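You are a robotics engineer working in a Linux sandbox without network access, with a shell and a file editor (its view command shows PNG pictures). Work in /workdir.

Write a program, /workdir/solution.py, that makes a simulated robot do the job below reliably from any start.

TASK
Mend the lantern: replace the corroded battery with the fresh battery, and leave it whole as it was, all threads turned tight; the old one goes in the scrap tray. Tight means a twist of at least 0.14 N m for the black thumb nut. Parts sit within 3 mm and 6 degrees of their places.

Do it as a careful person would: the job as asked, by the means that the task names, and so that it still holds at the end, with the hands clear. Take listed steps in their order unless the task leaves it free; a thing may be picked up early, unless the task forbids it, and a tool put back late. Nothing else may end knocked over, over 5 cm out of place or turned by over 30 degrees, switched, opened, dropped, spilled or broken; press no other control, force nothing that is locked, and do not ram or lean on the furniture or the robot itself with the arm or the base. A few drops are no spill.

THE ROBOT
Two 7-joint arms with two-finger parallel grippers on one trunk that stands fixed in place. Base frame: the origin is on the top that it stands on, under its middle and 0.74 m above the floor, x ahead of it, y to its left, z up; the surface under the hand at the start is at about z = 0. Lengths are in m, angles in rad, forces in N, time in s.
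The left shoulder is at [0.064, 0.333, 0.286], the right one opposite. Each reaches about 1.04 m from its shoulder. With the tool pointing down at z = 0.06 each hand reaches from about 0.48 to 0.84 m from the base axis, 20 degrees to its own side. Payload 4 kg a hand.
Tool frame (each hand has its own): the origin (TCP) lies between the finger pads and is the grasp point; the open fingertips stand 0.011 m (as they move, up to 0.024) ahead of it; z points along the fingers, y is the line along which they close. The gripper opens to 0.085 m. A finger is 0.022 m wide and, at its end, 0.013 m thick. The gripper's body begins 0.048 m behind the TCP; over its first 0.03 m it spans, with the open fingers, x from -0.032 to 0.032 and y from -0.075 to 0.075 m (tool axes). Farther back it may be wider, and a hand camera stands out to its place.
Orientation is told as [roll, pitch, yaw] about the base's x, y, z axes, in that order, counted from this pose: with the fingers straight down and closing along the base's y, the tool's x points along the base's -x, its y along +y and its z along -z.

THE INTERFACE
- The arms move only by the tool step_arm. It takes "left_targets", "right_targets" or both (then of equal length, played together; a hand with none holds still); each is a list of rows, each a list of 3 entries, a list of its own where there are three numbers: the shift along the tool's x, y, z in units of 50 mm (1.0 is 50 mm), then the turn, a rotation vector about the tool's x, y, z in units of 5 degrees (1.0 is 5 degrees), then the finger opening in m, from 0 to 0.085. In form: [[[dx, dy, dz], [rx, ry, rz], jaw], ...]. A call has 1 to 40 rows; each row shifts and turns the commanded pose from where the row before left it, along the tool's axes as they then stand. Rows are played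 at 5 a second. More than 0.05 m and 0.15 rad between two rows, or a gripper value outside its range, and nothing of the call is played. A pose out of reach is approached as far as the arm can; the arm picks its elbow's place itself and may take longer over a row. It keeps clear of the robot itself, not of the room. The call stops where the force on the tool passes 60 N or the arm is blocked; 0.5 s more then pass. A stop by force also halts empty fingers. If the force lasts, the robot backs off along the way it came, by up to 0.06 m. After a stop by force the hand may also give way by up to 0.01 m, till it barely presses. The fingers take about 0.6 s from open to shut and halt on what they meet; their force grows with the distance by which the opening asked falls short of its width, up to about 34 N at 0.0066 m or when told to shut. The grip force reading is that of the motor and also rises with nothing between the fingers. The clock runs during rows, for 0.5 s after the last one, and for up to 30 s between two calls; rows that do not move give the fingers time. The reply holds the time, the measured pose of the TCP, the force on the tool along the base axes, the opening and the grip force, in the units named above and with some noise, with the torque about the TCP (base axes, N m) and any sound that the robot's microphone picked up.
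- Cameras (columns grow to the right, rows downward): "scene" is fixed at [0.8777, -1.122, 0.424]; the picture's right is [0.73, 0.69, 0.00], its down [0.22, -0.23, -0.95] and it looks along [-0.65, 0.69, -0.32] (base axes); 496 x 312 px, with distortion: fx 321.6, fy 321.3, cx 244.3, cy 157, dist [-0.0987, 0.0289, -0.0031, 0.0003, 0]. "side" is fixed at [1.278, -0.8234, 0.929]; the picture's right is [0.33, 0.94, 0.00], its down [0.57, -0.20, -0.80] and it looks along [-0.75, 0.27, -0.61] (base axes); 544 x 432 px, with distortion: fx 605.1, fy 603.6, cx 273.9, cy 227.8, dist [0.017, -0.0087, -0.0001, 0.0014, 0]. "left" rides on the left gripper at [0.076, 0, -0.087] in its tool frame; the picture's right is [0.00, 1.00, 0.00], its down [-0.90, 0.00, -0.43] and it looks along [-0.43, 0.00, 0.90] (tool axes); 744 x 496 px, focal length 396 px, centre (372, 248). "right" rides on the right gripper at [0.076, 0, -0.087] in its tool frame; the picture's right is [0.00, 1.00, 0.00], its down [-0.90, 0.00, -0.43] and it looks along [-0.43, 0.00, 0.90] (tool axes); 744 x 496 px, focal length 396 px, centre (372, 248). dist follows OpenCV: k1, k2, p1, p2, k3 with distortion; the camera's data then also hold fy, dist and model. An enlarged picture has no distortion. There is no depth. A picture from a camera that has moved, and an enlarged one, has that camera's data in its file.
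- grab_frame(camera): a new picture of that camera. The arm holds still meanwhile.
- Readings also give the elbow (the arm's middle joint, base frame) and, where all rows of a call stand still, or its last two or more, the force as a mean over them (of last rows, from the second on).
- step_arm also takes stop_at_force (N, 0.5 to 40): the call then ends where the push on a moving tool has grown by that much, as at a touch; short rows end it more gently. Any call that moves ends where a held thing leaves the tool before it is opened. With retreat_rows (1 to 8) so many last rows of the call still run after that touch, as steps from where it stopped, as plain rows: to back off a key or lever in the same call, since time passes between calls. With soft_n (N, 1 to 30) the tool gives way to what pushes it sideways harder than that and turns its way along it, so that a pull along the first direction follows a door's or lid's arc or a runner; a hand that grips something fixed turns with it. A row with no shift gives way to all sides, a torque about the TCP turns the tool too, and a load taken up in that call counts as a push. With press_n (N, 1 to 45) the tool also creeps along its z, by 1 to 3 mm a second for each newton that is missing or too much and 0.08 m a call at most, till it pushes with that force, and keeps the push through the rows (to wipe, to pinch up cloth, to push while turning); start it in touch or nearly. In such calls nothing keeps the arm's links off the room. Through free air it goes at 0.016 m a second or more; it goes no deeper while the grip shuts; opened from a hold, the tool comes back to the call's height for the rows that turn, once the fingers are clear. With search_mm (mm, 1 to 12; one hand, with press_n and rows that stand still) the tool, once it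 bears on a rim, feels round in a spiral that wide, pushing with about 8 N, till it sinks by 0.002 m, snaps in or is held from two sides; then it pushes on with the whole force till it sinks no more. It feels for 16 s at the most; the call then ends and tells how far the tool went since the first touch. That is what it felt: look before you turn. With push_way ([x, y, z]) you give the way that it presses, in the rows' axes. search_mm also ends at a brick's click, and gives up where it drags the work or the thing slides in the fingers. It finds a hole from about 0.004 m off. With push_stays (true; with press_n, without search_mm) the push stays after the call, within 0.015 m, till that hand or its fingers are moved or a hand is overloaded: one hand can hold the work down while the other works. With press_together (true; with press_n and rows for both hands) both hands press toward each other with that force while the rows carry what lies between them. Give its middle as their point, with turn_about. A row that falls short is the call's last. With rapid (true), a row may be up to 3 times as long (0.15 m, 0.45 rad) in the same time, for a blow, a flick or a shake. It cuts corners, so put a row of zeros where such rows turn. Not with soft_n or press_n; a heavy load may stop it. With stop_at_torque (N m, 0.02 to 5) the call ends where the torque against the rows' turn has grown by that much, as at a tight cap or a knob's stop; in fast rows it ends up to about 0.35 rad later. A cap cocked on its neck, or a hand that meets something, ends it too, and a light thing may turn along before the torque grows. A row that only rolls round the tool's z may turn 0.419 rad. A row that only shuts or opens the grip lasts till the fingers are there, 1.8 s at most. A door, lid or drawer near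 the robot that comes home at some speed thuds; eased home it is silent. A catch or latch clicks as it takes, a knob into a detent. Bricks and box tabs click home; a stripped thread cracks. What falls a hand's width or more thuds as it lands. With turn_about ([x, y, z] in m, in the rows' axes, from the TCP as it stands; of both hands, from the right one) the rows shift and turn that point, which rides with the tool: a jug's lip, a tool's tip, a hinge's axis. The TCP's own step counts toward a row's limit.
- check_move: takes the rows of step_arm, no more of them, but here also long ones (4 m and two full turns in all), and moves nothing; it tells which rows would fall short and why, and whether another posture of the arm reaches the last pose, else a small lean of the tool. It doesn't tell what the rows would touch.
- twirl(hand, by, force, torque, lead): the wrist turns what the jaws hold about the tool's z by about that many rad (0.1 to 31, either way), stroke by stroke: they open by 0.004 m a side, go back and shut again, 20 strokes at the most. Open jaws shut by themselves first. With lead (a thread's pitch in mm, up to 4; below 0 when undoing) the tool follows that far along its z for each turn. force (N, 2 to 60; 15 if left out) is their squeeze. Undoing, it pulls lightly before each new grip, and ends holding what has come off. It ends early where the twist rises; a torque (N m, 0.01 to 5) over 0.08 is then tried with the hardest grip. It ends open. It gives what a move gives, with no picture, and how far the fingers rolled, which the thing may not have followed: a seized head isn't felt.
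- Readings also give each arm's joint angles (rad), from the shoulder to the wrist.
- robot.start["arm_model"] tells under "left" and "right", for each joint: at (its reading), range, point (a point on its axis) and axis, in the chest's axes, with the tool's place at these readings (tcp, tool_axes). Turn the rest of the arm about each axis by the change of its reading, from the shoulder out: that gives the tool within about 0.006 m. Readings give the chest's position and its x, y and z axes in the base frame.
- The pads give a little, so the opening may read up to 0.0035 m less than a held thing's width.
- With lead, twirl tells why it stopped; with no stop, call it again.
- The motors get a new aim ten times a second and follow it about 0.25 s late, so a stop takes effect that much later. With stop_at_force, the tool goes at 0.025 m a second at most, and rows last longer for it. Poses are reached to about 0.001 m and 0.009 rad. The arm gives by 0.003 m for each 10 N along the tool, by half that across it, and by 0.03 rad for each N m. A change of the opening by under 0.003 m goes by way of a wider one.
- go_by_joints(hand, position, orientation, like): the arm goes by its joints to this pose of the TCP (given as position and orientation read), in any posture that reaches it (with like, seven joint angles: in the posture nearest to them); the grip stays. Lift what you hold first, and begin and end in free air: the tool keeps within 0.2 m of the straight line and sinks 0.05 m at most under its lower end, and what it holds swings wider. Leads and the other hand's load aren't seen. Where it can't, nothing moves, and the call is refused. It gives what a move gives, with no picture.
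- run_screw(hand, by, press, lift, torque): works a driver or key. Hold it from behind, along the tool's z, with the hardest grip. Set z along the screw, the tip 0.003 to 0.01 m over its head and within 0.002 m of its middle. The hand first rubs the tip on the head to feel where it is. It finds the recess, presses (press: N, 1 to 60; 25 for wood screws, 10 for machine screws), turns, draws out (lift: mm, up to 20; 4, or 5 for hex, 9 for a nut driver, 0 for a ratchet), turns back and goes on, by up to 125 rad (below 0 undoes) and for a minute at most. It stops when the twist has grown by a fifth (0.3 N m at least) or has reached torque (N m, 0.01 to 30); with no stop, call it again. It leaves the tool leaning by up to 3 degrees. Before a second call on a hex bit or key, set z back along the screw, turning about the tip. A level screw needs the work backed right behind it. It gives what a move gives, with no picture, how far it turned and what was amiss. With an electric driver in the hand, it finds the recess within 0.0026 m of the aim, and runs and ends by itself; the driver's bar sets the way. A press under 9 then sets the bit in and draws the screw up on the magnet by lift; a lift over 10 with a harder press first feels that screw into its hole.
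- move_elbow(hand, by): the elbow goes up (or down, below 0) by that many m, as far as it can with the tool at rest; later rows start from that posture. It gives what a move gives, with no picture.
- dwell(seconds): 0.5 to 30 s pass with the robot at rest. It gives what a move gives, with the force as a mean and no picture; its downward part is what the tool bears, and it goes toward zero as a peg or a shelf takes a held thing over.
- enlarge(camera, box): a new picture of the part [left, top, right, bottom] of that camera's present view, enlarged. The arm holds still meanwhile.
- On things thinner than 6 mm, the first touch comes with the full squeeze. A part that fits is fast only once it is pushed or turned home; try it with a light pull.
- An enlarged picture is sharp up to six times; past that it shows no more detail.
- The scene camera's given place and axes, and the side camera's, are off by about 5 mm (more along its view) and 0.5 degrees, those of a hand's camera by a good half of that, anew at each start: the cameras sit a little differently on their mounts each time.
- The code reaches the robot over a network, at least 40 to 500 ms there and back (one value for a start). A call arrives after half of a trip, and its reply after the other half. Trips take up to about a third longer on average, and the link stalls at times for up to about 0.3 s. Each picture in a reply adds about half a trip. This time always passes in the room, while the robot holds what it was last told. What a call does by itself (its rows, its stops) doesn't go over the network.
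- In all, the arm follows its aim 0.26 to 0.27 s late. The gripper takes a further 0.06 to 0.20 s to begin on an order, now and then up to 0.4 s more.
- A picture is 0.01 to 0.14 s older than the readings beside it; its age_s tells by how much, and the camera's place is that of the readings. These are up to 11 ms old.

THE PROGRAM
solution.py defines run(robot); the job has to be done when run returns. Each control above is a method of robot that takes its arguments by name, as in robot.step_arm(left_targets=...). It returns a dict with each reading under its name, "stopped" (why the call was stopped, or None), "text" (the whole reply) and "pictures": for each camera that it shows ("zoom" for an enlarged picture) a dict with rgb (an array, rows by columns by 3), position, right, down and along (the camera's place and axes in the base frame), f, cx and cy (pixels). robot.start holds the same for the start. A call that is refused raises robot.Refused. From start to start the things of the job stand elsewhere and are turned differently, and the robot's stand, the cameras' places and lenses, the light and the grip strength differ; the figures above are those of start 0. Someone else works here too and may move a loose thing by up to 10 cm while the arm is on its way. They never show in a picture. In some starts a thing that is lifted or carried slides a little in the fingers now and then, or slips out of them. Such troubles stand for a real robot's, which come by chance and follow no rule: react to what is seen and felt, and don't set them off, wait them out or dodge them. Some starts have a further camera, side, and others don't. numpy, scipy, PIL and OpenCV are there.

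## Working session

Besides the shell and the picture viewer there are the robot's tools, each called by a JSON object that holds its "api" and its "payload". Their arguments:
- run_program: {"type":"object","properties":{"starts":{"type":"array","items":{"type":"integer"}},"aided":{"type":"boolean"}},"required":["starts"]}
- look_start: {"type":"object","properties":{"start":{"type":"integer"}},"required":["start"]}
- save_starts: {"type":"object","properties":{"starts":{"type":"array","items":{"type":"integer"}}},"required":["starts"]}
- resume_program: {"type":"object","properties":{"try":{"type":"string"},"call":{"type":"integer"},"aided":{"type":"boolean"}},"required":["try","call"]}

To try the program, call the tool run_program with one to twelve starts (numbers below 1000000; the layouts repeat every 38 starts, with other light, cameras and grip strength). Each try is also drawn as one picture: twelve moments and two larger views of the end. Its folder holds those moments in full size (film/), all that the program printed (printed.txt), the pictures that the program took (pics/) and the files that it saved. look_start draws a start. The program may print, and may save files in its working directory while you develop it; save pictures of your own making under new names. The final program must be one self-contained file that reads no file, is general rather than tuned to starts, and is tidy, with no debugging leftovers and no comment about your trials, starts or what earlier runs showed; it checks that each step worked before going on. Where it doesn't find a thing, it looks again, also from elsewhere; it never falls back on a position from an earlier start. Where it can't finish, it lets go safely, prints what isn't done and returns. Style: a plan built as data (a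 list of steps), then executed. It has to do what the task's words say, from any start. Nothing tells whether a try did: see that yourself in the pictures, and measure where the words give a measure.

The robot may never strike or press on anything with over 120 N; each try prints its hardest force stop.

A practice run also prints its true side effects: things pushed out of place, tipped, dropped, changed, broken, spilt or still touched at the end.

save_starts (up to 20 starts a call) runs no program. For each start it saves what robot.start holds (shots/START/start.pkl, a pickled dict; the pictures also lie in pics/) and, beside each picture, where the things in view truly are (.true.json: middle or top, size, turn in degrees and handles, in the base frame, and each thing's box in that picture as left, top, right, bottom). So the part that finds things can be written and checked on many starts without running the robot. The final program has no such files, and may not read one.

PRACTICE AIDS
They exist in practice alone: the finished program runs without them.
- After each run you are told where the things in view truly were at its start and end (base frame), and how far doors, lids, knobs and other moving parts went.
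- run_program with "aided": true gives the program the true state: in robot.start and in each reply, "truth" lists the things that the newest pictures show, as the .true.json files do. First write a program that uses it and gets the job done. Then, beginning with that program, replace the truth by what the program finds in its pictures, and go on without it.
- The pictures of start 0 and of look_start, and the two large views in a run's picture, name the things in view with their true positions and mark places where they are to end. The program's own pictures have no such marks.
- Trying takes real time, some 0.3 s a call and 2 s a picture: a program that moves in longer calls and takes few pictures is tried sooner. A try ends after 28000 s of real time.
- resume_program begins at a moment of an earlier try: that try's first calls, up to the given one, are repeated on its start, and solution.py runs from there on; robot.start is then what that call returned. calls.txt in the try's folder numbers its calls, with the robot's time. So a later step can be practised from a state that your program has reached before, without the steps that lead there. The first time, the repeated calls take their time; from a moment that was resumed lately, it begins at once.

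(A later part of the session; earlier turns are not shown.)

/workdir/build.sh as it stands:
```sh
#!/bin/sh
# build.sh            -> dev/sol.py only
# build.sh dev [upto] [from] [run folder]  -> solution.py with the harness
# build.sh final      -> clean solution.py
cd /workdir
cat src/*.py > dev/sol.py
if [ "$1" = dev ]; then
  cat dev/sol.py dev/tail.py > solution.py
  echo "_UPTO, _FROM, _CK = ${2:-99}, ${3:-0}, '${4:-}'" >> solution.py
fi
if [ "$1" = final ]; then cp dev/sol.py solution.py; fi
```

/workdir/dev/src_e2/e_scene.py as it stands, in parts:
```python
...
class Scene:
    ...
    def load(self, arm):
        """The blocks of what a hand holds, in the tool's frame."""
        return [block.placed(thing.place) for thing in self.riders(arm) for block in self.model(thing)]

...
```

```bash
cd /workdir; cat dev/tail.py dev/fake.py dev/rv.py dev/ck.py dev/mkworld.py dev/sub.py lg.sh; ls dev
```

```text
# ================================================================ development harness
import json, os, pickle, sys, time, traceback
cv2.setNumThreads(1)
_LOG = open("log.txt", "a", buffering=1)
_JS = open("log.jsonl", "a", buffering=1)
_TRUE = {"lantern": "red lantern body", "tray": "scrap tray", "leaflet": "leaflet", "fresh battery": "fresh battery",
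         "corroded battery": "corroded battery", "bar": "yellow hold-down bar", "deck": "white lamp deck",
         "globe": "clear lantern globe", "hood": "red lantern hood", "first nut": "black thumb nut", "second nut": "black thumb nut"}
_S = dict(n=0, t=0.0, truth=[], pic=0, match=None, cpu=time.process_time())


def _log(*a):
    print(*a, file=_LOG)


def _where():
    return ">".join(f.name for f in traceback.extract_stack()[:-2] if f.filename == __file__ and not f.name.startswith("_")
                    and f.name not in ("run", "play", "line", "f", "<module>"))[-70:]


class _Rec:
    def __init__(s, r):
        s._r, s.start, s.Refused = r, r.start, r.Refused
        _S["truth"] = r.start.get("truth", [])

    def __getattr__(s, n):
        def f(**k):
            t0, cpu = time.time(), time.process_time() - _S["cpu"]
            _S["n"] += 1
            try:
                r = getattr(s._r, n)(**k)
            except s.Refused as e:
                _log("%4d REFUSED %s %s %s" % (_S["n"], n, _where(), str(e)[:200]))
                raise
            finally:
                _S["cpu"] = time.process_time()
            _S["t"] = r.get("time", _S["t"])
            if r.get("pictures") and "truth" in r:
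                _S["truth"] = r["truth"]
            side = k.get("hand") or k.get("camera") or ("left" if "left_targets" in k else "right")
            text = "%4d t%.0f %s %s %s" % (_S["n"], _S["t"], n[:5], side[0], _where())
            if n == "grab_frame":
                _S["pic"] += 1
                text += " pic%d" % _S["pic"]
            else:
                text += " (%.4f %.4f %.4f) y%.2f w%.4f F(%.1f %.1f %.1f)" % (
                    *r[side + "_position"], r[side + "_orientation"][2], r[side + "_grip_width"],
                    *r.get(side + "_mean force", r[side + "_contact_force"]))
                if r.get("stopped"):
                    text += " STOP " + str(r["stopped"])[:110]
                extra = [l for l in r["text"].splitlines() if not l.startswith(("left", "right", "time", "chest", "truth", "head"))]
                if extra and not r.get("stopped"):
                    text += " | " + " ".join(extra)[:200]
            _log(text + (" cpu%.1f" % cpu if cpu > 1 else ""))
            _JS.write(json.dumps(dict(n=_S["n"], call=n, args=k, real=time.time() - t0, where=_where(),
                                      reply={a: b for a, b in r.items() if a != "pictures"}),
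                                 default=lambda o: np.asarray(o).tolist()) + "\n")
            return r
        return f


def _error(thing, pose):
    ts = [t for t in _S["truth"] if t["name"] == _TRUE[thing.name] and "foot_top_z" in t]
    if not ts or pose is None:
        return "(%.4f %.4f %.4f) %.1f" % (*pose[:3, 3], np.degrees(heading(pose))) if pose is not None else "None"
    t = min(ts, key=lambda t: np.linalg.norm(t["centre"][:2] - pose[:2, 3]))
    if thing.name == "leaflet":
        pose = pose @ frame((-0.137, 0.0735, 0))
    off = (pose[:3, 3] - [*t["centre"][:2], t["foot_top_z"][0]]) * 1000
    if thing.name == "bar":
        pose = pose @ frame(yaw=PI / 2)
    turn = (np.degrees(heading(pose)) - t["yaw"] + 90) % 180 - 90
    flip = abs(wrap(heading(pose) - np.radians(t["yaw"]))) > PI / 2
    return "ERR(%.1f %.1f %.1f) %.1f%s tilt %s/%.1f" % (*off, 0 if thing.round else turn, "F" * int(flip), t["tilt"],
                                                         np.degrees(np.arccos(min(pose[2, 2], 1))))


def _stats(m):
    return "None" if m is None else "%s %d/%d doubt %.1f" % ("good" if m.good else "BAD", m.hits, m.shown, m.doubt[:2].max() * 1000)


def _patch(cls, name, after):
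    old = getattr(cls, name)

    def _new(*a, **k):
        r = old(*a, **k)
        after(r, *a, **k)
        return r
    setattr(cls, name, _new)


_patch(Match, "__init__", lambda r, m, *a, **k: _S.update(match=m) if sys._getframe(2).f_code.co_name.startswith("sight") else
       _log("       confirm", _stats(m), np.round(untwist(inverse(a[1]) @ m.pose) * 1000, 1)) if sys._getframe(2).f_code.co_name == "confirm" else
       _log("       match", _stats(m), np.round(untwist(m.mount) * 1000, 1)) if sys._getframe(2).f_code.co_name in ("calibrate",) else None)
_patch(Scene, "sight", lambda r, s, t, *a, **k: _log("       sight", t.name, _stats(r), _error(t, t.pose)))
_patch(Scene, "sight_held", lambda r, s, t, *a, **k: _log("       held", t.name, r.good, _stats(r), _error(t, t.pose),
       "in hand", np.round(t.place[:3, 3] * 1000, 1) if t.held else ""))
_patch(Scene, "search", lambda r, s, t, *a, **k: _log("       search", t.name, _stats(r), _error(t, r.pose) if r else ""))


class _Pickler(pickle.Pickler):
    def persistent_id(s, o):
        if isinstance(o, _Rec):
            return "robot"
        for name in ("LANTERN", "HOOD", "DECK", "GLOBE", "NUT", "BAR", "FRESH", "CORRODED", "TRAY", "LEAFLET", "FLOOR", "UNEXPLORED"):
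            if o is globals().get(name):
                return name
        if isinstance(o, type) and globals().get(o.__name__) is o:
            return o.__name__
        if isinstance(o, np.ndarray) and o.dtype == np.uint8 and o.ndim == 3:
            return ("rgb", o.shape)


def _load(path, robot):
    class U(pickle.Unpickler):
        def persistent_load(s, name):
            return robot if name == "robot" else np.zeros(name[1], np.uint8) if isinstance(name, tuple) else globals()[name]
    return U(open(path, "rb")).load()


def _traced(index, words, step):
    def _step(job, *a):
        _log("==== %d %s (call %d)" % (index, words, _S["n"]))
        if not os.path.exists("ck%02d.pkl" % index):
            _Pickler(open("ck%02d.pkl" % index, "wb")).dump(job)
        try:
            step(job, *a)
        except Trouble as e:
            _log("!!!! TROUBLE", e, [(f.name, f.lineno) for f in traceback.extract_tb(sys.exc_info()[2])][1:])
            raise
        finally:
            _S["job"] = job
    return _step


_run = run


def run(robot):
    global PLAN, Job
    t0, robot = time.time(), _Rec(robot)
    PLAN = [(words, _traced(i, words, step), *a) for i, (words, step, *a) in enumerate(PLAN)][_FROM:_UPTO]
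    if _CK:
        job = _load("/workdir/runs/%s/ck%02d.pkl" % (_CK, _FROM), robot)
        reply = robot.dwell(seconds=0.5)
        for arm in job.scene.arms:
            arm.note(reply)
        real, Job = Job, lambda _: job
    try:
        _run(robot)
    except Exception:
        _log(traceback.format_exc())
        print(traceback.format_exc()[-900:])
    if "job" in _S:
        if _CK:
            Job = real
        _Pickler(open("ckend.pkl", "wb")).dump(_S["job"])
    print("sim %.0f real %.0f cpu %.0f calls %d pics %d" % (_S["t"], time.time() - t0, time.process_time(), _S["n"], _S["pic"]))
"""Kinematic stand-in for the robot: tests the planner alone, with true places instead of pictures."""
import sys,time,pickle,os,traceback
os.environ['OMP_NUM_THREADS']='1'; os.environ['OPENBLAS_NUM_THREADS']='1'
sys.path.insert(0,'/workdir/dev')
import sol,geo
from sol import *
cv2.setNumThreads(1)
NAMES={'lantern':'red lantern body','tray':'scrap tray','leaflet':'leaflet','fresh battery':'fresh battery'}
WORLD=pickle.load(open('/workdir/dev/world.pkl','rb')) if os.path.exists('/workdir/dev/world.pkl') else {}
class Fake:
    class Refused(Exception): pass
    def __init__(s,n): s.start=geo.load(n); s.t=0; s.pics=0; s.log=[]
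    def grab_frame(s,camera): s.pics+=1; s.t+=1.4; return dict(pictures={camera:s.start['pictures'][camera]})
def line(a,goal,step=0.02,**o):
    d=apart(a.pose,goal)[0]; a.robot.t+=0.9+(d/0.025 if 'stop_at_force' in o else d/step/5)
    q=a.chain.solve(goal)
    if q is None:
        print('   line: no IK',np.round(goal[:3,3],3),round(a.chain.span(goal),3)); return True
    a.pose,a.joints=goal,q; return False
def swing(a,pose,q):
    a.robot.t+=1+3*np.abs(q-a.joints).max(); a.pose,a.joints=pose,q; a.robot.log.append((a.side,q))
def grip(a,j):
    a.width=j+0.009 if j<a.jaw and j>0.004 and round(j+0.009,4) in(0.047,0.0215,0.0135,0.016,0.024,0.058) else j; a.jaw=j; a.robot.t+=1
Arm.line,Arm.swing,Arm.grip=line,swing,grip
Arm.holds=lambda a,w:True
_view=Scene.view
def view(s,arm,picture=None):
    v=_view(s,arm)
    if not hasattr(arm,'v0'): arm.v0=1
    v.given=arm.pose@arm.lens
    v2=View(dict(rgb=v.rgb,right=v.given[:3,0],down=v.given[:3,1],along=v.given[:3,2],position=v.given[:3,3],f=396,cx=372,cy=248),np.eye(4),[b.placed(arm.pose) for b in fingers(arm.width)],v.arms)
    arm.view=v2; return v2
Scene.view=view
class M: pass
def search(s,thing,views,middle,reach):
    P=s.truth.get(thing.name)
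    if P is None: return None
    m=M(); m.pose=P; m.worth=views[0].shows(carry(P,thing.blocks[0].grid(0.03))).mean()
    s.vis.setdefault(thing.name,[]).append(round(m.worth,1))
    return m if m.worth>0.5 else None
Scene.search=search
M.good=True; M.absent=False
Scene.sight=lambda s,t,v:M
Scene.sight_held=lambda s,t:M
Scene.confirm=lambda *a:None
_ft=Scene.find_table
def ft(s,views):
    if s.table is None:
        if s.n in WORLD: s.table=WORLD[s.n]['table']
        else: _ft(s,views)
Scene.find_table=ft
Job.check_grip=lambda *a:None
class FM:
    def __init__(s,model,pose,views,*a,**k): s.pose=pose; s.mount=np.eye(4); s.share=1
_cal=Job.calibrate
def cal(j,arm,thing):
    old,sol.Match=sol.Match,FM; p=j.robot.pics
    try: _cal(j,arm,thing)
    finally: sol.Match=old; j.notes.append('cal%d'%(j.robot.pics-p))
Job.calibrate=cal
def fc(j):
    j.look_at(j.lantern,j.planner.worker)
Job.find_contacts=fc
def lower(j,thing,goal): thing.base.go(goal@inverse(thing.place),stop_at_force=3); j.robot.t+=5
Job.set_down=lower
Job.insert=lambda j,t:lower(j,t,frame((j.lantern.pose@t.seat)[:3,3],heading(t.pose)))
def unscrew(j,nut,arm): j.robot.t+=90; arm.go(arm.chain.upright(arm.pose[:3,3],SWEEP))
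Job.unscrew=unscrew
def screw_on(j,nut,arm): j.robot.t+=90; j.insert(nut)
Job.screw_on=screw_on
def tighten(j,name):
    nut,arm=j.things[name],j.planner.worker
    j.reach_for(nut,arm,inverse(nut.pose)@arm.chain.upright(nut.pose[:3,3]+0.0295*UP,1.0)); arm.go(hover(arm.pose,j.lantern)); j.robot.t+=10
Job.tighten=tighten
_put=Job.put
def put(j,thing,base,place):
    arm=thing.base; _put(j,thing,base,place)
    if base is None: j.notes.append('%s>%s(%.2f,%.2f)'%(thing.name[:3],arm.side[0],*thing.pose[:2,3])); j.parked.append([b.placed(thing.pose) for b in thing.blocks])
Job.put=put
def one(n,upto=99,shift=None,verbose=False):
    r=Fake(n); j=Job(r); T=geo.truth(n); s=j.scene; s.n=n; s.vis={}; j.notes=[]; j.parked=[]
    s.truth={k:frame((*T[v]['centre'][:2],0),np.radians(T[v]['yaw'])) for k,v in NAMES.items() if v in T}
    if 'leaflet' in s.truth: s.truth['leaflet']=s.truth['leaflet']@frame((0.137,-0.0735,0))
    if n in WORLD: s.truth.update({k:v for k,v in WORLD[n].items() if k!='table'})
    t0=time.time(); ok=True
    for words,step,*a in PLAN[:upto]:
        step=getattr(Job,step.__name__); t1=time.time()
        if shift is not None and 'fresh' in words: s.things['fresh battery'].place=shifted(s.things['fresh battery'].place,shift)
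        for k in range(3):
            try: step(j,*a); break
            except Trouble as e: print('  ',n,words,':',e); j.recover()
        else: ok=False; break
        if 'room' in words: j.notes.append('W=%s d%.2f r%.2f'%(j.planner.worker.side[0],apart(j.origin,j.lantern.pose)[0],j.planner.worker.chain.radius(j.lantern.pose[:3,3]))); j.parked.append([b.placed(j.lantern.pose) for b in LANTERN])
        if verbose: print(words,'t=%.0f cpu %.1f'%(r.t,time.time()-t1))
    print(n,'OK' if ok else 'FAIL','t=%.0f pics %d cpu %.0f'%(r.t,r.pics,time.time()-t0),len(j.overviews)-4,' '.join(j.notes),s.vis if upto<3 else '',flush=True)
    return j
def plot(j,res=0.0033,W=480,H=300):
    s=j.scene; im=np.full((H,W,3),40,np.uint8); Ti=inverse(s.table)
    def px(p): q=carry(Ti,p); return np.rint(np.stack([W/2+q[...,0]/res,H/2-20-q[...,1]/res],-1)).astype(np.int32)
    def poly(b,c,fill=True):
        h=cv2.convexHull(px(b.grid(0.01)))
        cv2.fillConvexPoly(im,h,c) if fill else cv2.polylines(im,[h],True,c,1)
    poly(TABLE[0].placed(s.table),(170,170,170))
    for a in s.arms:
        for r in(0.25,0.65): cv2.circle(im,tuple(px(a.chain.shoulder).tolist()),int(r/res),(120,120,120),1)
        poly(a.chain.column()[0],(255,255,255)); poly(a.solids(a.home)[3],(90,90,90),False)
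    for b in POST[:2]: poly(b,(0,0,0))
    for k,c in(('leaflet',(200,230,230)),('tray',(255,80,0)),('fresh battery',(30,30,30)),('lantern',(0,0,220))):
        if k in s.truth:
            for b in s.things[k].blocks[:4 if k=='leaflet' else 2]: poly(b.placed(s.truth[k]),c)
    for P in j.parked: poly(max(P,key=lambda b:b.half[0]*b.half[1]),(0,120,0) if len(P)<8 else (0,0,255),False)
    cv2.putText(im,'%d %s'%(s.n,j.notes[0] if j.notes else ''),(3,H-8),0,0.5,(0,255,255),1)
    return im
def work(a):
    import signal
    def h(*a): raise TimeoutError
    signal.signal(signal.SIGALRM,h); signal.alarm(120)
    try: return plot(one(*a))
    except Exception: print(a,'CRASH',[(f.name,f.lineno) for f in traceback.extract_tb(sys.exc_info()[2])][2:10],repr(sys.exc_info()[1]),flush=True); return np.zeros((300,480,3),np.uint8)
def many(ns,upto=99,shift=None):
    from multiprocessing import Pool
    with Pool(2) as p: ims=p.map(work,[(n,upto,shift) for n in ns],1)
    while len(ims)%4: ims.append(ims[0]*0)
    cv2.imwrite('/workdir/pics/t.png',np.vstack([np.hstack(ims[i:i+4]) for i in range(0,len(ims),4)]))
if __name__=='__main__':
    if len(sys.argv)>3: one(eval(sys.argv[1])[0],int(sys.argv[2]),verbose=True)
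    else: many(eval(sys.argv[1]),int(sys.argv[2]) if len(sys.argv)>2 else 99)
"""Views from a run's folder."""
import sys,os
os.environ['OMP_NUM_THREADS']='1'; os.environ['OPENBLAS_NUM_THREADS']='1'
sys.path.insert(0,'/workdir/dev')
from vt import *
import json,glob,geo,time
from PIL import Image
def rundir(r,s): return '/workdir/runs/%03d_start%d'%(r,s)
def calls(d): return [json.loads(l) for l in open(d+'/log.jsonl')]
def pics(d):
    """list of (call record, picture dict, state) for each grab"""
    C=calls(d); F=sorted(f for f in glob.glob(d+'/pics/*.png') if not os.path.basename(f).startswith('000'))
    st=dict(geo.load(int(d.split('start')[1])%38)); out=[]; k=0
    for c in C:
        st.update(c['reply'])
        if c['call']=='grab_frame':
            p=json.load(open(F[k][:-3]+'json')); p={a:(np.array(b) if isinstance(b,list) else b) for a,b in p.items()}
            p['rgb']=np.array(Image.open(F[k]).convert('RGB')); k+=1
            out.append((c,p,dict(st)))
    return out
def view(x,mount=np.eye(4)):
    c,p,st=x; cam=c['args']['camera']
    if cam not in('left','right'): return View(p)
    return View(p,mount,[b.placed(toolpose(st,cam)) for b in fingers(st[cam+'_grip_width'])])
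def true(x,name,k=0):
    t=[t for t in x[2]['truth'] if name in t['name'] and 'foot_top_z' in t]
    if len(t)<=k: return None
    t=t[k]; return frame((*t['centre'][:2],t['foot_top_z'][0]),np.radians(t['yaw']))
def anytrue(P,name):
    return next((true(x,name) for x in P if true(x,name) is not None),None)
from mkworld import *
import sol
from sol import *
np.set_printoptions(suppress=True,linewidth=200,precision=3)
def ck(run,s,k): return loadck(rundir(run,s)+'/ck%s.pkl'%(k if k=='end' else '%02d'%k))
def names(j,arm,*but):
    s=j.scene; idle=s.other(arm)
    out=[t.name+str(i) for t in s.things.values() if t.known and not any(b in (arm,*but) for b in t.bearers) for i,_ in enumerate(t.blocks)]
    return out+['stand%d'%i for i in range(len(s.stand))]+['wall']+['idle%d'%i for i in range(4)]
def why(j,arm,pose,hand,*but):
    q=arm.chain.solve(pose); sp=arm.chain.span(pose)
    if q is None: return 'noIK span %.3f roll %.2f'%(sp,wrap(heading(pose)-arm.chain.bearing(pose[:3,3])))
    g=gaps(j.planner.obstacles(arm,*but),arm.balls(q,hand)); N=names(j,arm,*but)
    return 'span %.3f q7 %.2f post %s '%(sp,q[6],j.planner.posture(arm,pose) is not None)+' '.join('%s %.3f'%(N[i],g[i]) for i in np.argsort(g)[:2])
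def whyaccess(j,t):
    for _,arm,grip in j.planner.holds(t,t.base):
        tool=t.pose@grip; but=(t,t.base) if t.base is j.lantern else (t,)
        print(t.name,arm.side,t.pose[:3,3],why(j,arm,tool,hand_balls(t.opening),*but),'|',why(j,arm,hover(tool,t.base),hand_balls(t.opening),*but))
from rv import *
import sol,pickle
def loadck(path):
    class U(pickle.Unpickler):
        def persistent_load(s,name): return None if name=='robot' else np.zeros(name[1],np.uint8) if isinstance(name,tuple) else getattr(sol,name)
        def find_class(s,m,n): return getattr(sol,n) if hasattr(sol,n) and 'numpy' not in m else super().find_class(m,n)
    return U(open(path,'rb')).load()
if __name__=='__main__':
    W=pickle.load(open('world.pkl','rb')) if os.path.exists('world.pkl') else {}
    NAMES={'lantern':'red lantern body','tray':'scrap tray','leaflet':'leaflet','fresh battery':'fresh battery'}
    for d in sorted(glob.glob('/workdir/runs/'+sys.argv[1]+'_start*')):
        n=int(d.split('start')[1]); f=d+'/ck02.pkl' if os.path.exists(d+'/ck02.pkl') else d+'/ckend.pkl'
        j=loadck(f); s=j.scene; T={}
        for c in calls(d)[::-1]:
            for t in c['reply'].get('truth',[]): T[t['name']]=t
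        w={'table':s.table}; o=[]
        for k,v in NAMES.items():
            if not s.things[k].known: o.append(k+' MISSING'); continue
            P=s.things[k].pose; w[k]=P
            if v in T:
                Q=P@frame((-0.137,0.0735,0)) if k=='leaflet' else P
                o.append('%s %.0fmm %.1f'%(k[:4],np.linalg.norm(Q[:2,3]-T[v]['centre'][:2])*1000,(np.degrees(heading(P))-T[v]['yaw']+90)%180-90))
        if n<38: W[n]=w
        print(n,fmt(s.table),' | '.join(o))
    pickle.dump(W,open('world.pkl','wb'))
def sub(f,a,b,n=1):
    f='/workdir/'+f
    s=open(f).read(); assert s.count(a)==1 or (n==0 and s.count(a)),(f,s.count(a),a); open(f,'w').write(s.replace(a,b))
#!/bin/sh
# lg.sh run start step [lines]
awk -v s="==== $3 " 'index($0,"====")==1{on=index($0,s)==1} on' runs/$1_start$2/log.txt | sed -E 's/[a-z_>]*>([a-z_]+>[a-z_]+) /\1 /; s/STOP stopped in row ([0-9]+) \([a-z]+ hand\): (.{30}).*/STOP r\1 \2/; s/step_ //; s/go_by/J/' | grep -v "grab_" | cut -c1-150 | head -${4:-70}
a1.py
a2.py
a3.py
c1.py
ck.py
e1.py
e2.py
e3.py
e4.py
el.py
fake.py
geo.py
h1.py
h2.py
held.py
l1.py
l2.py
lay.py
mkworld.py
mount0.npy
o1.py
o2.py
rv.py
slides.py
sol.py
src_e2
sub.py
sw.py
t1.py
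t2.py
t3.py
t4.py
t5.py
t6.py
t7.py
tables.pkl
tail.py
tr.py
tri.py
v1.py
v2.py
v3.py
v4.py
vt.py
w.py
world.pkl
x1.py
x10.py
x11.py
x2.py
x3.py
x4.py
x5.py
x6.py
x7.py
x8.py
x9.py
xlib.py
```

```bash
cd /workdir; cat dev/lay.py; cat dev/t4.py; cat dev/tr.py
```

```text
from fake import *
ims=[]
for n in range(38):
    r=Fake(n); j=Job(r); s=j.scene; s.n=n; j.notes=[]; j.parked=[]; T=geo.truth(n)
    s.truth={k:frame((*T[v]['centre'][:2],0),np.radians(T[v]['yaw'])) for k,v in NAMES.items() if v in T}
    if 'leaflet' in s.truth: s.truth['leaflet']=s.truth['leaflet']@frame((0.137,-0.0735,0))
    if n in WORLD: s.truth.update({k:v for k,v in WORLD[n].items() if k!='table'})
    j.find_table()
    ims.append(plot(j,0.0042,380,240))
while len(ims)%5: ims.append(ims[0]*0)
cv2.imwrite('/workdir/pics/t.png',np.vstack([np.hstack(ims[i:i+5]) for i in range(0,20,5)]))
cv2.imwrite('/workdir/pics/t2.png',np.vstack([np.hstack(ims[i:i+5]) for i in range(20,40,5)]))
from ck import *
j=ck(26,9,15); s=j.scene; g=s.things['globe']; a=j.planner.worker
P=[x for x in pics(rundir(26,9)) if 436<x[0]['n']<470]
T=next(true(x,'globe') for x in P if true(x,'globe') is not None); print(T[:3,3])
ims=[]
for x in P:
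    v=view(x,a.mount if x[0]['args']['camera']=='right' else None)
    if not v.shows(T[None,:3,3]+0.07*UP)[0]: continue
    m=Match(GLOBE,T,[v],s.solids(g))
    places=lattice(g.pose[:3,3],0.15,g.grain)
    C=candidates(GLOBE,[v],places,g.grain)
    print(x[0]['n'],m.hits,m.shown,m.good,m.doubt[:2]*1000,fmt(m.pose,T),[round(apart(c,T)[0],3) for c in C],clearance(s.solids(g)+s.stand,moved_balls(m.pose,as_balls(GLOBE))),s.on_table(T[:3,3],0))
    ims.append(draw(v,[b.placed(m.pose) for b in GLOBE]))
show(ims[:6],3)
from rv import *
import sys
def track(run,s,names=('lantern body','tray','fresh','hood','deck','globe','bar','corroded','leaflet'),thr=0.004):
    C=calls(rundir(run,s)); last={}
    for c in C:
        for t in c['reply'].get('truth',[]) if c['call']=='grab_frame' else []:
            for n in names:
                if n in t['name'] and 'foot_top_z' in t:
                    cur=np.r_[t['centre'],t['yaw'],t['tilt']]
                    if n in last and (np.abs(cur-last[n][1])[:3].max()>thr or abs((cur[3]-last[n][1][3]+180)%360-180)>2.5):
                        print(last[n][0],'->',c['n'],n,last[n][1],'->',cur,c['where'][-50:])
                    last[n]=(c['n'],cur)
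if __name__=='__main__':
    np.set_printoptions(suppress=True,linewidth=200)
    track(int(sys.argv[1]),int(sys.argv[2]),*([sys.argv[3].split(',')] if len(sys.argv)>3 else []))
```

```bash
cd /workdir/dev; python e4.py && cd .. && ./build.sh && cd dev && python - <<'E'
import pickle,numpy as np
W=pickle.load(open('world.pkl','rb')); T=pickle.load(open('tables.pkl','rb'))
print(sorted(W), [n for n,_ in T])
for n,t in T:
    if n<38:
        if n in W: 
            d=np.linalg.norm(W[n]['table'][:3,3]-t[:3,3])
            if d>0.01: print(n,round(d,3))
            W[n]['table']=t
        else: W[n]={'table':t}
pickle.dump(W,open('world.pkl','wb'))
print([n for n in range(38) if n not in W])
E
python lay.py
```

```text
[0, 1, 2, 3, 4, 5, 6, 7, 8, 9, 10, 11, 12, 13, 14, 15, 17, 18, 19, 20, 21, 22, 23, 24, 25, 26, 27, 28, 29, 30, 31, 32, 33, 34, 35, 36, 37] [0, 0, 0, 1, 2, 2, 3, 4, 5, 6, 7, 8, 9, 9, 10, 11, 12, 12, 13, 14, 15, 18, 19, 20, 21, 22, 23, 24, 25, 26, 27, 28, 29, 30, 31, 32, 33, 34, 35, 36, 37]
20 0.019
27 0.359
30 0.011
37 0.329
[16]
```

View /workdir/pics/t.png

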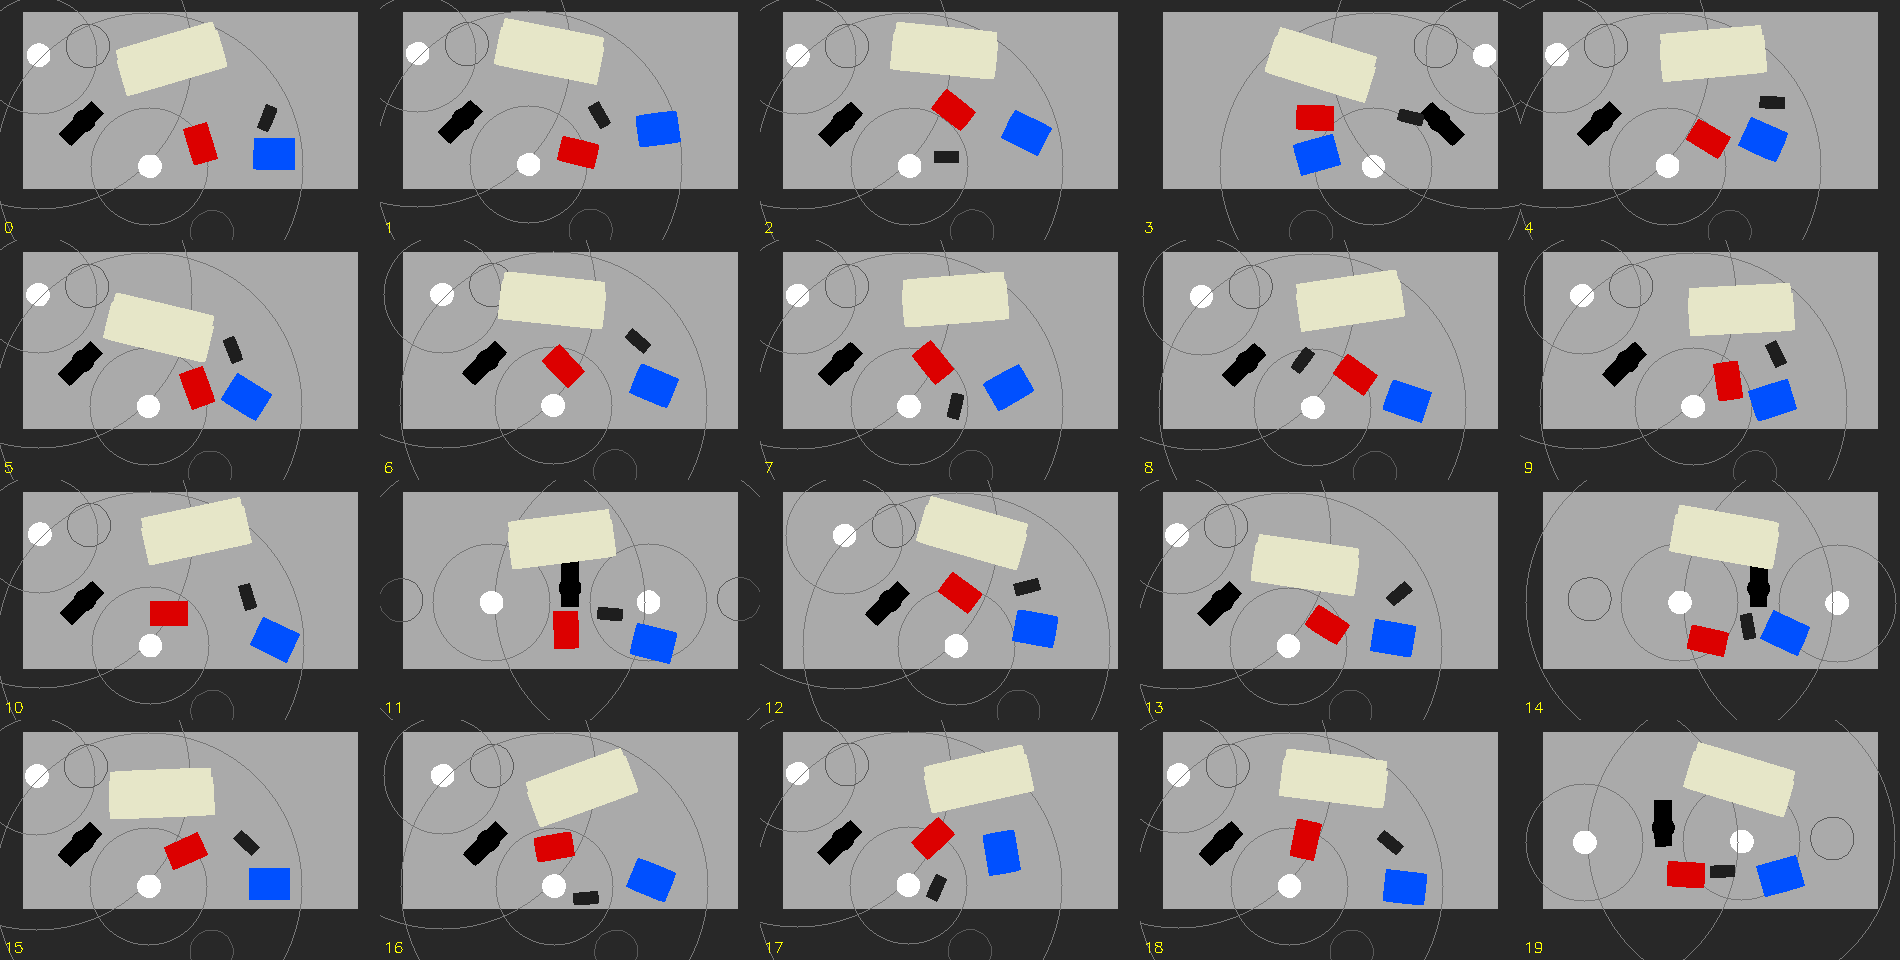

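View /workdir/pics/t2.png

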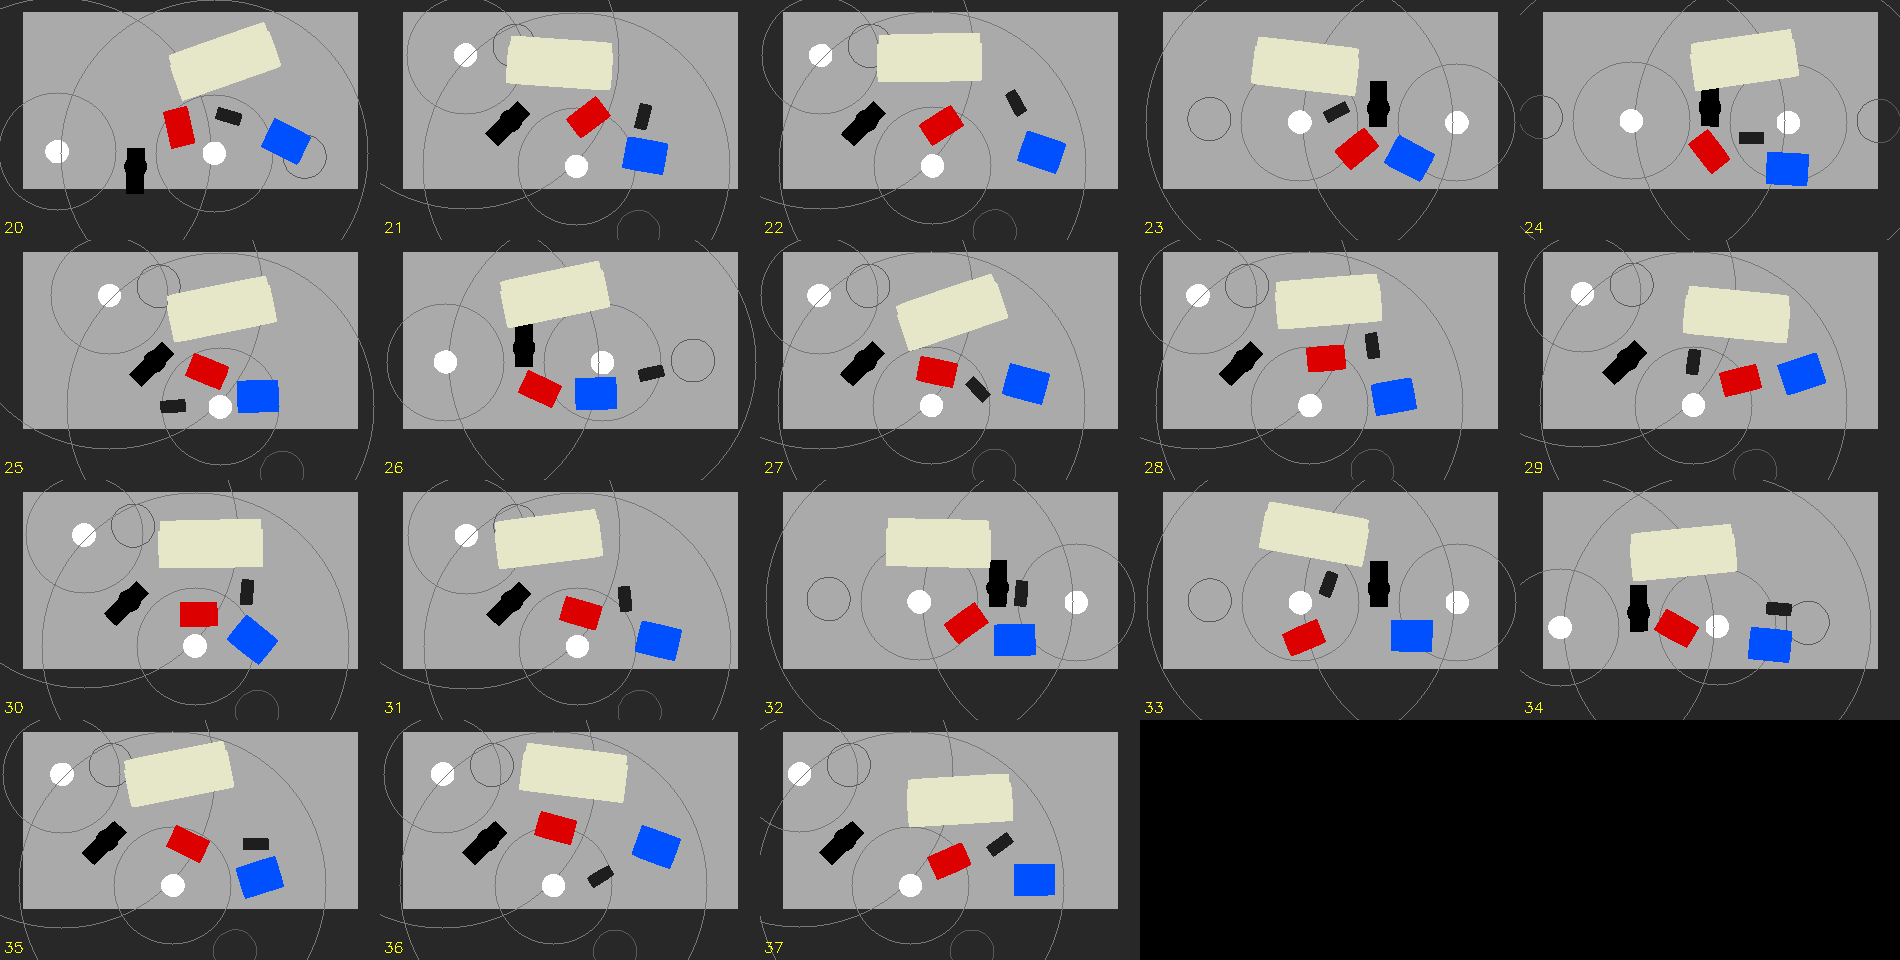

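```bash
cd /workdir; grep -h "left the tool" runs/02[3-6]_start*/log.txt | cut -c1-220 | head -20; grep -l "left the tool" runs/*/log.txt | tr '\n' ' '; echo; for s in 13 15 18 22 28 35; do awk '/^====/{if(last&&st>=12&&st<=18)print st,last; st=$2; last=""} /^ +sight/{last=$0}' runs/026_start$s/log.txt | sed 's/ \+/ /g' | cut -c1-70; done | sort -n | awk '{print}' | head -50
```

```text
 382 t1144 step_ r put_in>bring>take>go (-0.2158 -0.0298 0.1279) y-0.83 w0.0147 F(-0.7 -0.3 1.9) STOP stopped in row 9 (right hand): the held thing left the tool; the commanded pose is now the measured one
 183 t558 step_ r take_off>set_aside>put>set_down>go (0.2353 0.0442 0.1094) y-2.81 w0.0047 F(-0.6 -0.8 0.0) STOP stopped in row 10 (right hand): the held thing left the tool; the commanded pose is now the measured one
runs/022_start17/log.txt runs/026_start12/log.txt runs/026_start18/log.txt 
12 sight fresh battery good 62/67 doubt 0.2 ERR(-1.4 0.4 -0.0) 0.0 til
12 sight fresh battery good 63/67 doubt 0.2 ERR(0.0 0.2 0.0) 0.8 tilt 
12 sight fresh battery good 65/66 doubt 0.2 ERR(-0.4 1.4 -0.0) 0.4 til
12 sight fresh battery good 65/68 doubt 0.2 ERR(-1.6 1.2 0.0) 0.3 tilt
12 sight fresh battery good 67/68 doubt 0.2 ERR(-0.9 0.8 -0.0) -0.2 ti
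12 sight fresh battery good 67/68 doubt 0.2 ERR(-2.0 -0.8 0.0) -0.2 ti
13 sight bar BAD 0/69 doubt 30.0 ERR(-20.0 -79.7 -0.0) -3.6F tilt 0/0.
13 sight bar good 19/25 doubt 0.4 ERR(-0.9 1.8 -0.0) 1.4F tilt 0/0.0
13 sight bar good 34/34 doubt 0.3 ERR(0.2 -0.1 -0.0) 0.6F tilt 0/0.0
13 sight bar good 34/34 doubt 0.4 ERR(0.5 -0.6 0.0) 0.6F tilt 0/0.0
13 sight bar good 34/35 doubt 0.3 ERR(-0.3 0.7 0.0) 0.6F tilt 0/0.0
13 sight bar good 34/35 doubt 0.3 ERR(-1.2 -0.1 0.0) 0.2F tilt 0/0.0
13 sight bar good 35/35 doubt 0.3 ERR(-1.3 -1.0 0.0) -0.0F tilt 0/0.0
13 sight bar good 36/36 doubt 0.3 ERR(-0.8 -0.2 -0.0) 0.5F tilt 0/0.0
14 sight deck good 58/58 doubt 0.1 ERR(-0.0 -0.7 0.0) -0.2 tilt 0/0.0
14 sight deck good 64/67 doubt 0.1 ERR(-0.5 -0.1 0.0) -0.5 tilt 0/0.0
14 sight deck good 66/66 doubt 0.2 ERR(-0.1 0.8 0.0) 0.5 tilt 0/0.0
14 sight deck good 67/67 doubt 0.2 ERR(0.5 -0.4 0.0) 0.7 tilt 0/0.0
14 sight deck good 68/68 doubt 0.1 ERR(-0.3 0.3 -0.0) 0.1 tilt 0/0.0
14 sight deck good 69/69 doubt 0.1 ERR(-1.0 -0.3 0.0) 0.2 tilt 0/0.0
14 sight deck good 69/69 doubt 0.1 ERR(-1.7 -1.1 -0.0) 0.3F tilt 0/0.0
15 sight globe good 103/144 doubt 0.1 ERR(-1.1 0.2 -0.0) 0.0F tilt 0/0
15 sight globe good 90/148 doubt 0.1 ERR(-0.5 -0.3 -0.0) 0.0F tilt 0/0
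15 sight globe good 91/146 doubt 0.1 ERR(-2.0 -0.4 -0.0) 0.0F tilt 0/0
15 sight globe good 94/142 doubt 0.1 ERR(0.3 0.0 -0.0) 0.0 tilt 0/0.0
15 sight globe good 95/141 doubt 0.1 ERR(0.5 -0.3 -0.0) 0.0F tilt 0/0.
15 sight globe good 98/145 doubt 0.1 ERR(-1.5 0.6 -0.0) 0.0F tilt 0/0.
16 sight hood good 86/89 doubt 0.1 ERR(0.1 0.4 -0.0) -0.1 tilt 0/0.0
16 sight hood good 86/89 doubt 0.1 ERR(0.2 -0.0 -0.0) 0.4 tilt 0/0.0
16 sight hood good 87/91 doubt 0.1 ERR(-1.2 1.1 0.0) 0.2 tilt 0/0.0
16 sight hood good 88/91 doubt 0.1 ERR(-0.3 0.1 -0.0) -0.1 tilt 0/0.0
16 sight hood good 90/92 doubt 0.1 ERR(-1.1 -0.1 -0.0) -0.5F tilt 0/0.
16 sight hood good 91/93 doubt 0.1 ERR(-1.4 -0.5 0.0) 0.7 tilt 0/0.0
16 sight hood good 94/96 doubt 0.1 ERR(0.8 -0.3 -0.0) 0.1 tilt 0/0.0
16 sight lantern good 191/255 doubt 0.1 ERR(-3.8 -1.0 0.0) -0.3 tilt 0
17 sight lantern good 78/93 doubt 0.2 ERR(-0.4 -0.8 -0.0) -1.0F tilt 0
17 sight second nut good 24/30 doubt 0.2 ERR(0.7 -0.5 0.0) 0.0F tilt 0
17 sight second nut good 30/30 doubt 0.2 ERR(-0.2 0.2 -0.0) 0.0F tilt 
17 sight second nut good 30/31 doubt 0.2 ERR(-0.6 0.7 -0.0) 0.0 tilt 0
17 sight second nut good 30/31 doubt 0.2 ERR(-0.8 0.3 -0.0) 0.0F tilt 
17 sight second nut good 31/31 doubt 0.2 ERR(-0.1 -0.5 -0.0) 0.0F tilt
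17 sight second nut good 31/31 doubt 0.2 ERR(-0.9 -0.6 0.0) 0.0 tilt 0
18 sight first nut BAD 2/3 doubt 1.9 ERR(-3.0 -1.4 0.0) 0.0 tilt 0/0.0
18 sight first nut good 22/33 doubt 0.2 ERR(-0.4 -0.6 -1.0) 0.0 tilt 0
18 sight first nut good 28/30 doubt 0.2 ERR(0.6 -0.3 -0.0) 0.0F tilt 0
18 sight first nut good 28/31 doubt 0.2 ERR(-0.2 -0.6 0.0) 0.0F tilt 0
18 sight first nut good 30/31 doubt 0.2 ERR(-0.9 -1.2 0.0) 0.0 tilt 0/
18 sight first nut good 32/34 doubt 0.2 ERR(1.3 0.3 -3.0) 0.0F tilt 0/
18 sight lantern good 60/90 doubt 0.1 ERR(0.7 2.0 0.0) 1.1 tilt 0/0.0
18 sight lantern good 80/91 doubt 0.1 ERR(0.1 -0.1 0.0) -0.2 tilt 0/0.
```

```bash
cd /workdir; cat dev/slides.py; cd dev; python slides.py 26 2>&1 | tail -30; ../lg.sh 026 25 12 2>/dev/null; cd ..; ./lg.sh 026 25 12 60
```

```text
from rv import *
import re,sys
TRUE = {"lantern": "red lantern body", "fresh battery": "fresh battery","corroded battery": "corroded battery", "bar": "yellow hold-down bar", "deck": "white lamp deck",
         "globe": "clear lantern globe", "hood": "red lantern hood", "first nut": "black thumb nut", "second nut": "black thumb nut"}
for d in sorted(glob.glob('/workdir/runs/'+sys.argv[1]+'_start*')):
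    C=calls(d); st={}; byn={}
    for c in C:
        st.update(c['reply']); byn[c['n']]=(c,dict(st))
    prev=None; n=None; holds=0; lines=[]
    for l in open(d+'/log.txt'):
        m=re.match(r'\s*(\d+) t\d+ grab_ (\w) (\S+)',l)
        if m: n=int(m.group(1)); where=m.group(3)
        if 'take>grip' in l: prev=None; holds+=1
        m=re.match(r'\s+held (.*?) (True|False)',l)
        if not m: continue
        c,s=byn[n]; side=c['args']['camera']; T=toolpose(s,side)
        ts=[t for t in c['reply'].get('truth',[]) if t['name']==TRUE[m.group(1)]]
        if not ts: continue
        t=min(ts,key=lambda t:np.linalg.norm(np.array(t['centre'])-T[:3,3]))
        p=carry(inverse(T),t['centre'])*1000; yaw=np.degrees(wrap(2*(np.radians(t['yaw'])-heading(T)))/2)
        cur=np.r_[p,yaw,t['tilt']]
        if prev is not None and (np.abs(cur-prev)[:3].max()>2 or np.abs(cur-prev)[3:].max()>2.5) or prev is None and t['tilt']>2:
            lines.append('   %d %s %s  %s -> %s  %s'%(n,m.group(1),m.group(2),None if prev is None else np.round(prev,1),np.round(cur,1),where[-30:]))
        prev=cur
    print(d[-12:],'holds',holds); print('\n'.join(lines))
==== 12 put in the fresh battery (call 328)
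 329 t884 J l move>swing (0.2055 -0.1837 0.2196) y1.15 w0.0564 F(0.0 0.3 0.6) cpu1.1
 330 t885 J l move>swing (0.2055 -0.1841 0.1884) y1.15 w0.0564 F(-0.2 -0.4 0.4)
       sight lantern good 59/71 doubt 0.3 ERR(1.9 -0.6 0.0) -0.5 tilt 0/0.0
 332 t889 J l move>swing (0.1168 0.1281 0.3999) y1.15 w0.0564 F(-0.1 -0.3 -0.9)
 333 t895 J l move>swing (-0.0783 -0.1892 0.1534) y2.43 w0.0564 F(-1.1 -0.4 -1.5)
 334 t896 l reach_for>grip (-0.0781 -0.1892 0.1535) y2.43 w0.0564 F(0.1 -0.1 -0.0)
       sight fresh battery good 73/89 doubt 0.2 ERR(2.2 -0.5 0.0) 0.2 tilt 0/0.0
 336 t900 l take>reach_for (-0.0670 -0.1868 0.0867) y2.41 w0.0564 F(-0.7 -1.4 1.7)
       search fresh battery good 82/104 doubt 0.1 ERR(2.1 -0.6 -0.0) 0.3 tilt 0/0.0
       sight fresh battery good 82/104 doubt 0.1 ERR(2.1 -0.6 -0.0) 0.3 tilt 0/0.0
 338 t902 l reach_for>settle (-0.0681 -0.1879 0.0869) y2.41 w0.0564 F(-0.1 -1.0 0.0) cpu1.1
 339 t904 l take>reach_for (-0.0682 -0.1867 0.0542) y2.41 w0.0564 F(0.7 1.2 0.7)
       search fresh battery None 
       sight fresh battery good 72/98 doubt 0.1 ERR(1.8 -0.8 -0.0) 0.3 tilt 0/0.0
 341 t906 l reach_for>settle (-0.0694 -0.1885 0.0539) y2.42 w0.0564 F(0.1 -0.6 -0.2)
 342 t907 l reach_for>settle (-0.0679 -0.1869 0.0542) y2.41 w0.0564 F(0.7 0.3 0.0)
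 343 t908 l reach_for>settle (-0.0680 -0.1870 0.0540) y2.41 w0.0564 F(0.5 -0.3 0.7)
 344 t909 l take>grip (-0.0680 -0.1869 0.0542) y2.41 w0.0468 F(-0.3 -0.3 0.5)
 345 t912 l take>go (-0.0680 -0.1876 0.1534) y2.41 w0.0468 F(-0.7 -0.4 -5.6)
       held fresh battery True good 56/86 doubt 0.2 ERR(1.5 -0.5 0.3) 0.2 tilt 0/0.4 in hand [ 4.3 -0.1 53.9]
 347 t921 J l move>swing (0.0900 0.1221 0.4003) y0.22 w0.0468 F(0.0 -0.1 -5.0)
 348 t923 J l move>swing (0.1339 -0.1825 0.2496) y-0.34 w0.0468 F(0.2 0.5 -4.7)
       held fresh battery True good 64/88 doubt 0.2 ERR(0.8 0.7 0.5) 0.2 tilt 1/0.7 in hand [ 2.   0.7 54.2]
       confirm good 30/33 doubt 0.3 [-2.5  0.5  0.  -0.   0.  -0.8]
 350 t930 l insert>go (0.1338 -0.1832 0.1124) y-0.34 w0.0468 F(-0.2 0.0 -5.4)
       held fresh battery True good 61/87 doubt 0.4 ERR(1.6 0.4 1.3) -0.1 tilt 1/2.9 in hand [ 1.5  0.8 53.2]
       confirm good 34/39 doubt 0.1 [-2.5  0.9  0.   0.   0.   0.5]
 352 t932 l insert>settle (0.1286 -0.1819 0.1056) y-0.35 w0.0468 F(0.1 -0.1 -4.8)
 353 t934 l insert>press (0.1286 -0.1818 0.0931) y-0.35 w0.0468 F(-0.1 -0.0 -4.9)
 354 t937 l insert>press (0.1285 -0.1821 0.0805) y-0.35 w0.0468 F(0.1 -0.2 -5.0)
 355 t939 l insert>press (0.1284 -0.1814 0.0676) y-0.35 w0.0468 F(0.1 -0.0 -4.8)
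 356 t942 l insert>press (0.1288 -0.1817 0.0616) y-0.35 w0.0468 F(0.3 0.2 -2.9)
 357 t944 l insert>press (0.1289 -0.1817 0.0615) y-0.35 w0.0468 F(0.5 -0.2 -1.6)
       held fresh battery False BAD 30/86 doubt 0.8 ERR(2.1 -0.2 3.7) 0.3 tilt 3/0.2 in hand [ 1.5  0.8 53.2]
 359 t962 l insert>feel_round (0.1274 -0.1806 0.0608) y-0.32 w0.0468 F(0.1 0.1 0.3) | the left tool went since the first touch: [-0.0014, 0.0012, -0.0
 360 t964 l insert>press (0.1280 -0.1806 0.0615) y-0.33 w0.0468 F(-0.4 -0.6 -1.7)
       held fresh battery False BAD 29/86 doubt 0.6 ERR(2.5 -0.0 3.7) 0.1 tilt 3/0.3 in hand [ 1.5  0.8 53.2]
       confirm good 16/30 doubt 0.1 [-3.7  1.1  0.   0.   0.  13.4]
 362 t967 l insert>settle (0.1272 -0.1820 0.1047) y-0.34 w0.0468 F(0.1 0.1 -4.7)
 363 t968 l insert>settle (0.1264 -0.1811 0.1063) y-0.35 w0.0468 F(0.3 1.0 -4.5)
 364 t969 l insert>settle (0.1274 -0.1821 0.1055) y-0.35 w0.0468 F(-0.6 -0.4 -4.6)
 365 t970 l insert>settle (0.1276 -0.1808 0.1057) y-0.34 w0.0468 F(-0.7 -0.4 -4.5)
 366 t971 l insert>settle (0.1268 -0.1808 0.1066) y-0.35 w0.0468 F(-0.4 -0.8 -5.5)
 367 t972 l insert>settle (0.1271 -0.1819 0.1054) y-0.34 w0.0468 F(-0.2 0.6 -3.4)
 368 t974 l insert>press (0.1275 -0.1818 0.0929) y-0.34 w0.0468 F(0.0 -0.1 -4.7)
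 369 t977 l insert>press (0.1276 -0.1821 0.0798) y-0.34 w0.0468 F(-0.2 -0.1 -4.8)
 370 t980 l insert>press (0.1272 -0.1812 0.0678) y-0.34 w0.0468 F(-0.1 0.1 -4.8)
 371 t982 l insert>press (0.1276 -0.1821 0.0613) y-0.34 w0.0468 F(0.3 0.4 -3.2)
 372 t985 l insert>press (0.1274 -0.1821 0.0614) y-0.34 w0.0468 F(0.6 -0.2 -1.7)
       held fresh battery False BAD 28/86 doubt 0.6 ERR(2.7 -0.4 3.6) 0.6 tilt 2/0.1 in hand [ 1.5  0.8 53.2]
 374 t1002 l insert>feel_round (0.1264 -0.1804 0.0606) y-0.32 w0.0468 F(-0.0 0.2 0.3) | the left tool went since the first touch: [-0.0011, 0.0018, -0
 375 t1005 l insert>press (0.1269 -0.1810 0.0607) y-0.34 w0.0468 F(-0.2 -0.6 -1.4)
       held fresh battery False BAD 27/87 doubt 0.5 ERR(2.1 -0.2 2.9) -0.1 tilt 2/0.2 in hand [ 1.5  0.8 53.2]
       confirm good 18/31 doubt 0.1 [-5.3 -0.1  0.  -0.   0.  13.6]
!!!! TROUBLE the lantern has moved [('put_in', 1512), ('bring', 1380), ('put', 1351), ('insert', 1316), ('confirm', 826)]
 377 t1013 l recover (0.1244 -0.1814 0.2477) y-0.34 w0.0468 F(0.0 -0.6 -4.5)
==== 12 put in the fresh battery (call 377)
 378 t1016 J l move>swing (0.0656 -0.0431 0.2685) y0.18 w0.0468 F(0.5 0.3 -5.8)
       sight lantern good 60/65 doubt 0.3 ERR(2.8 -0.4 0.0) -0.3 tilt 0/0.0
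```

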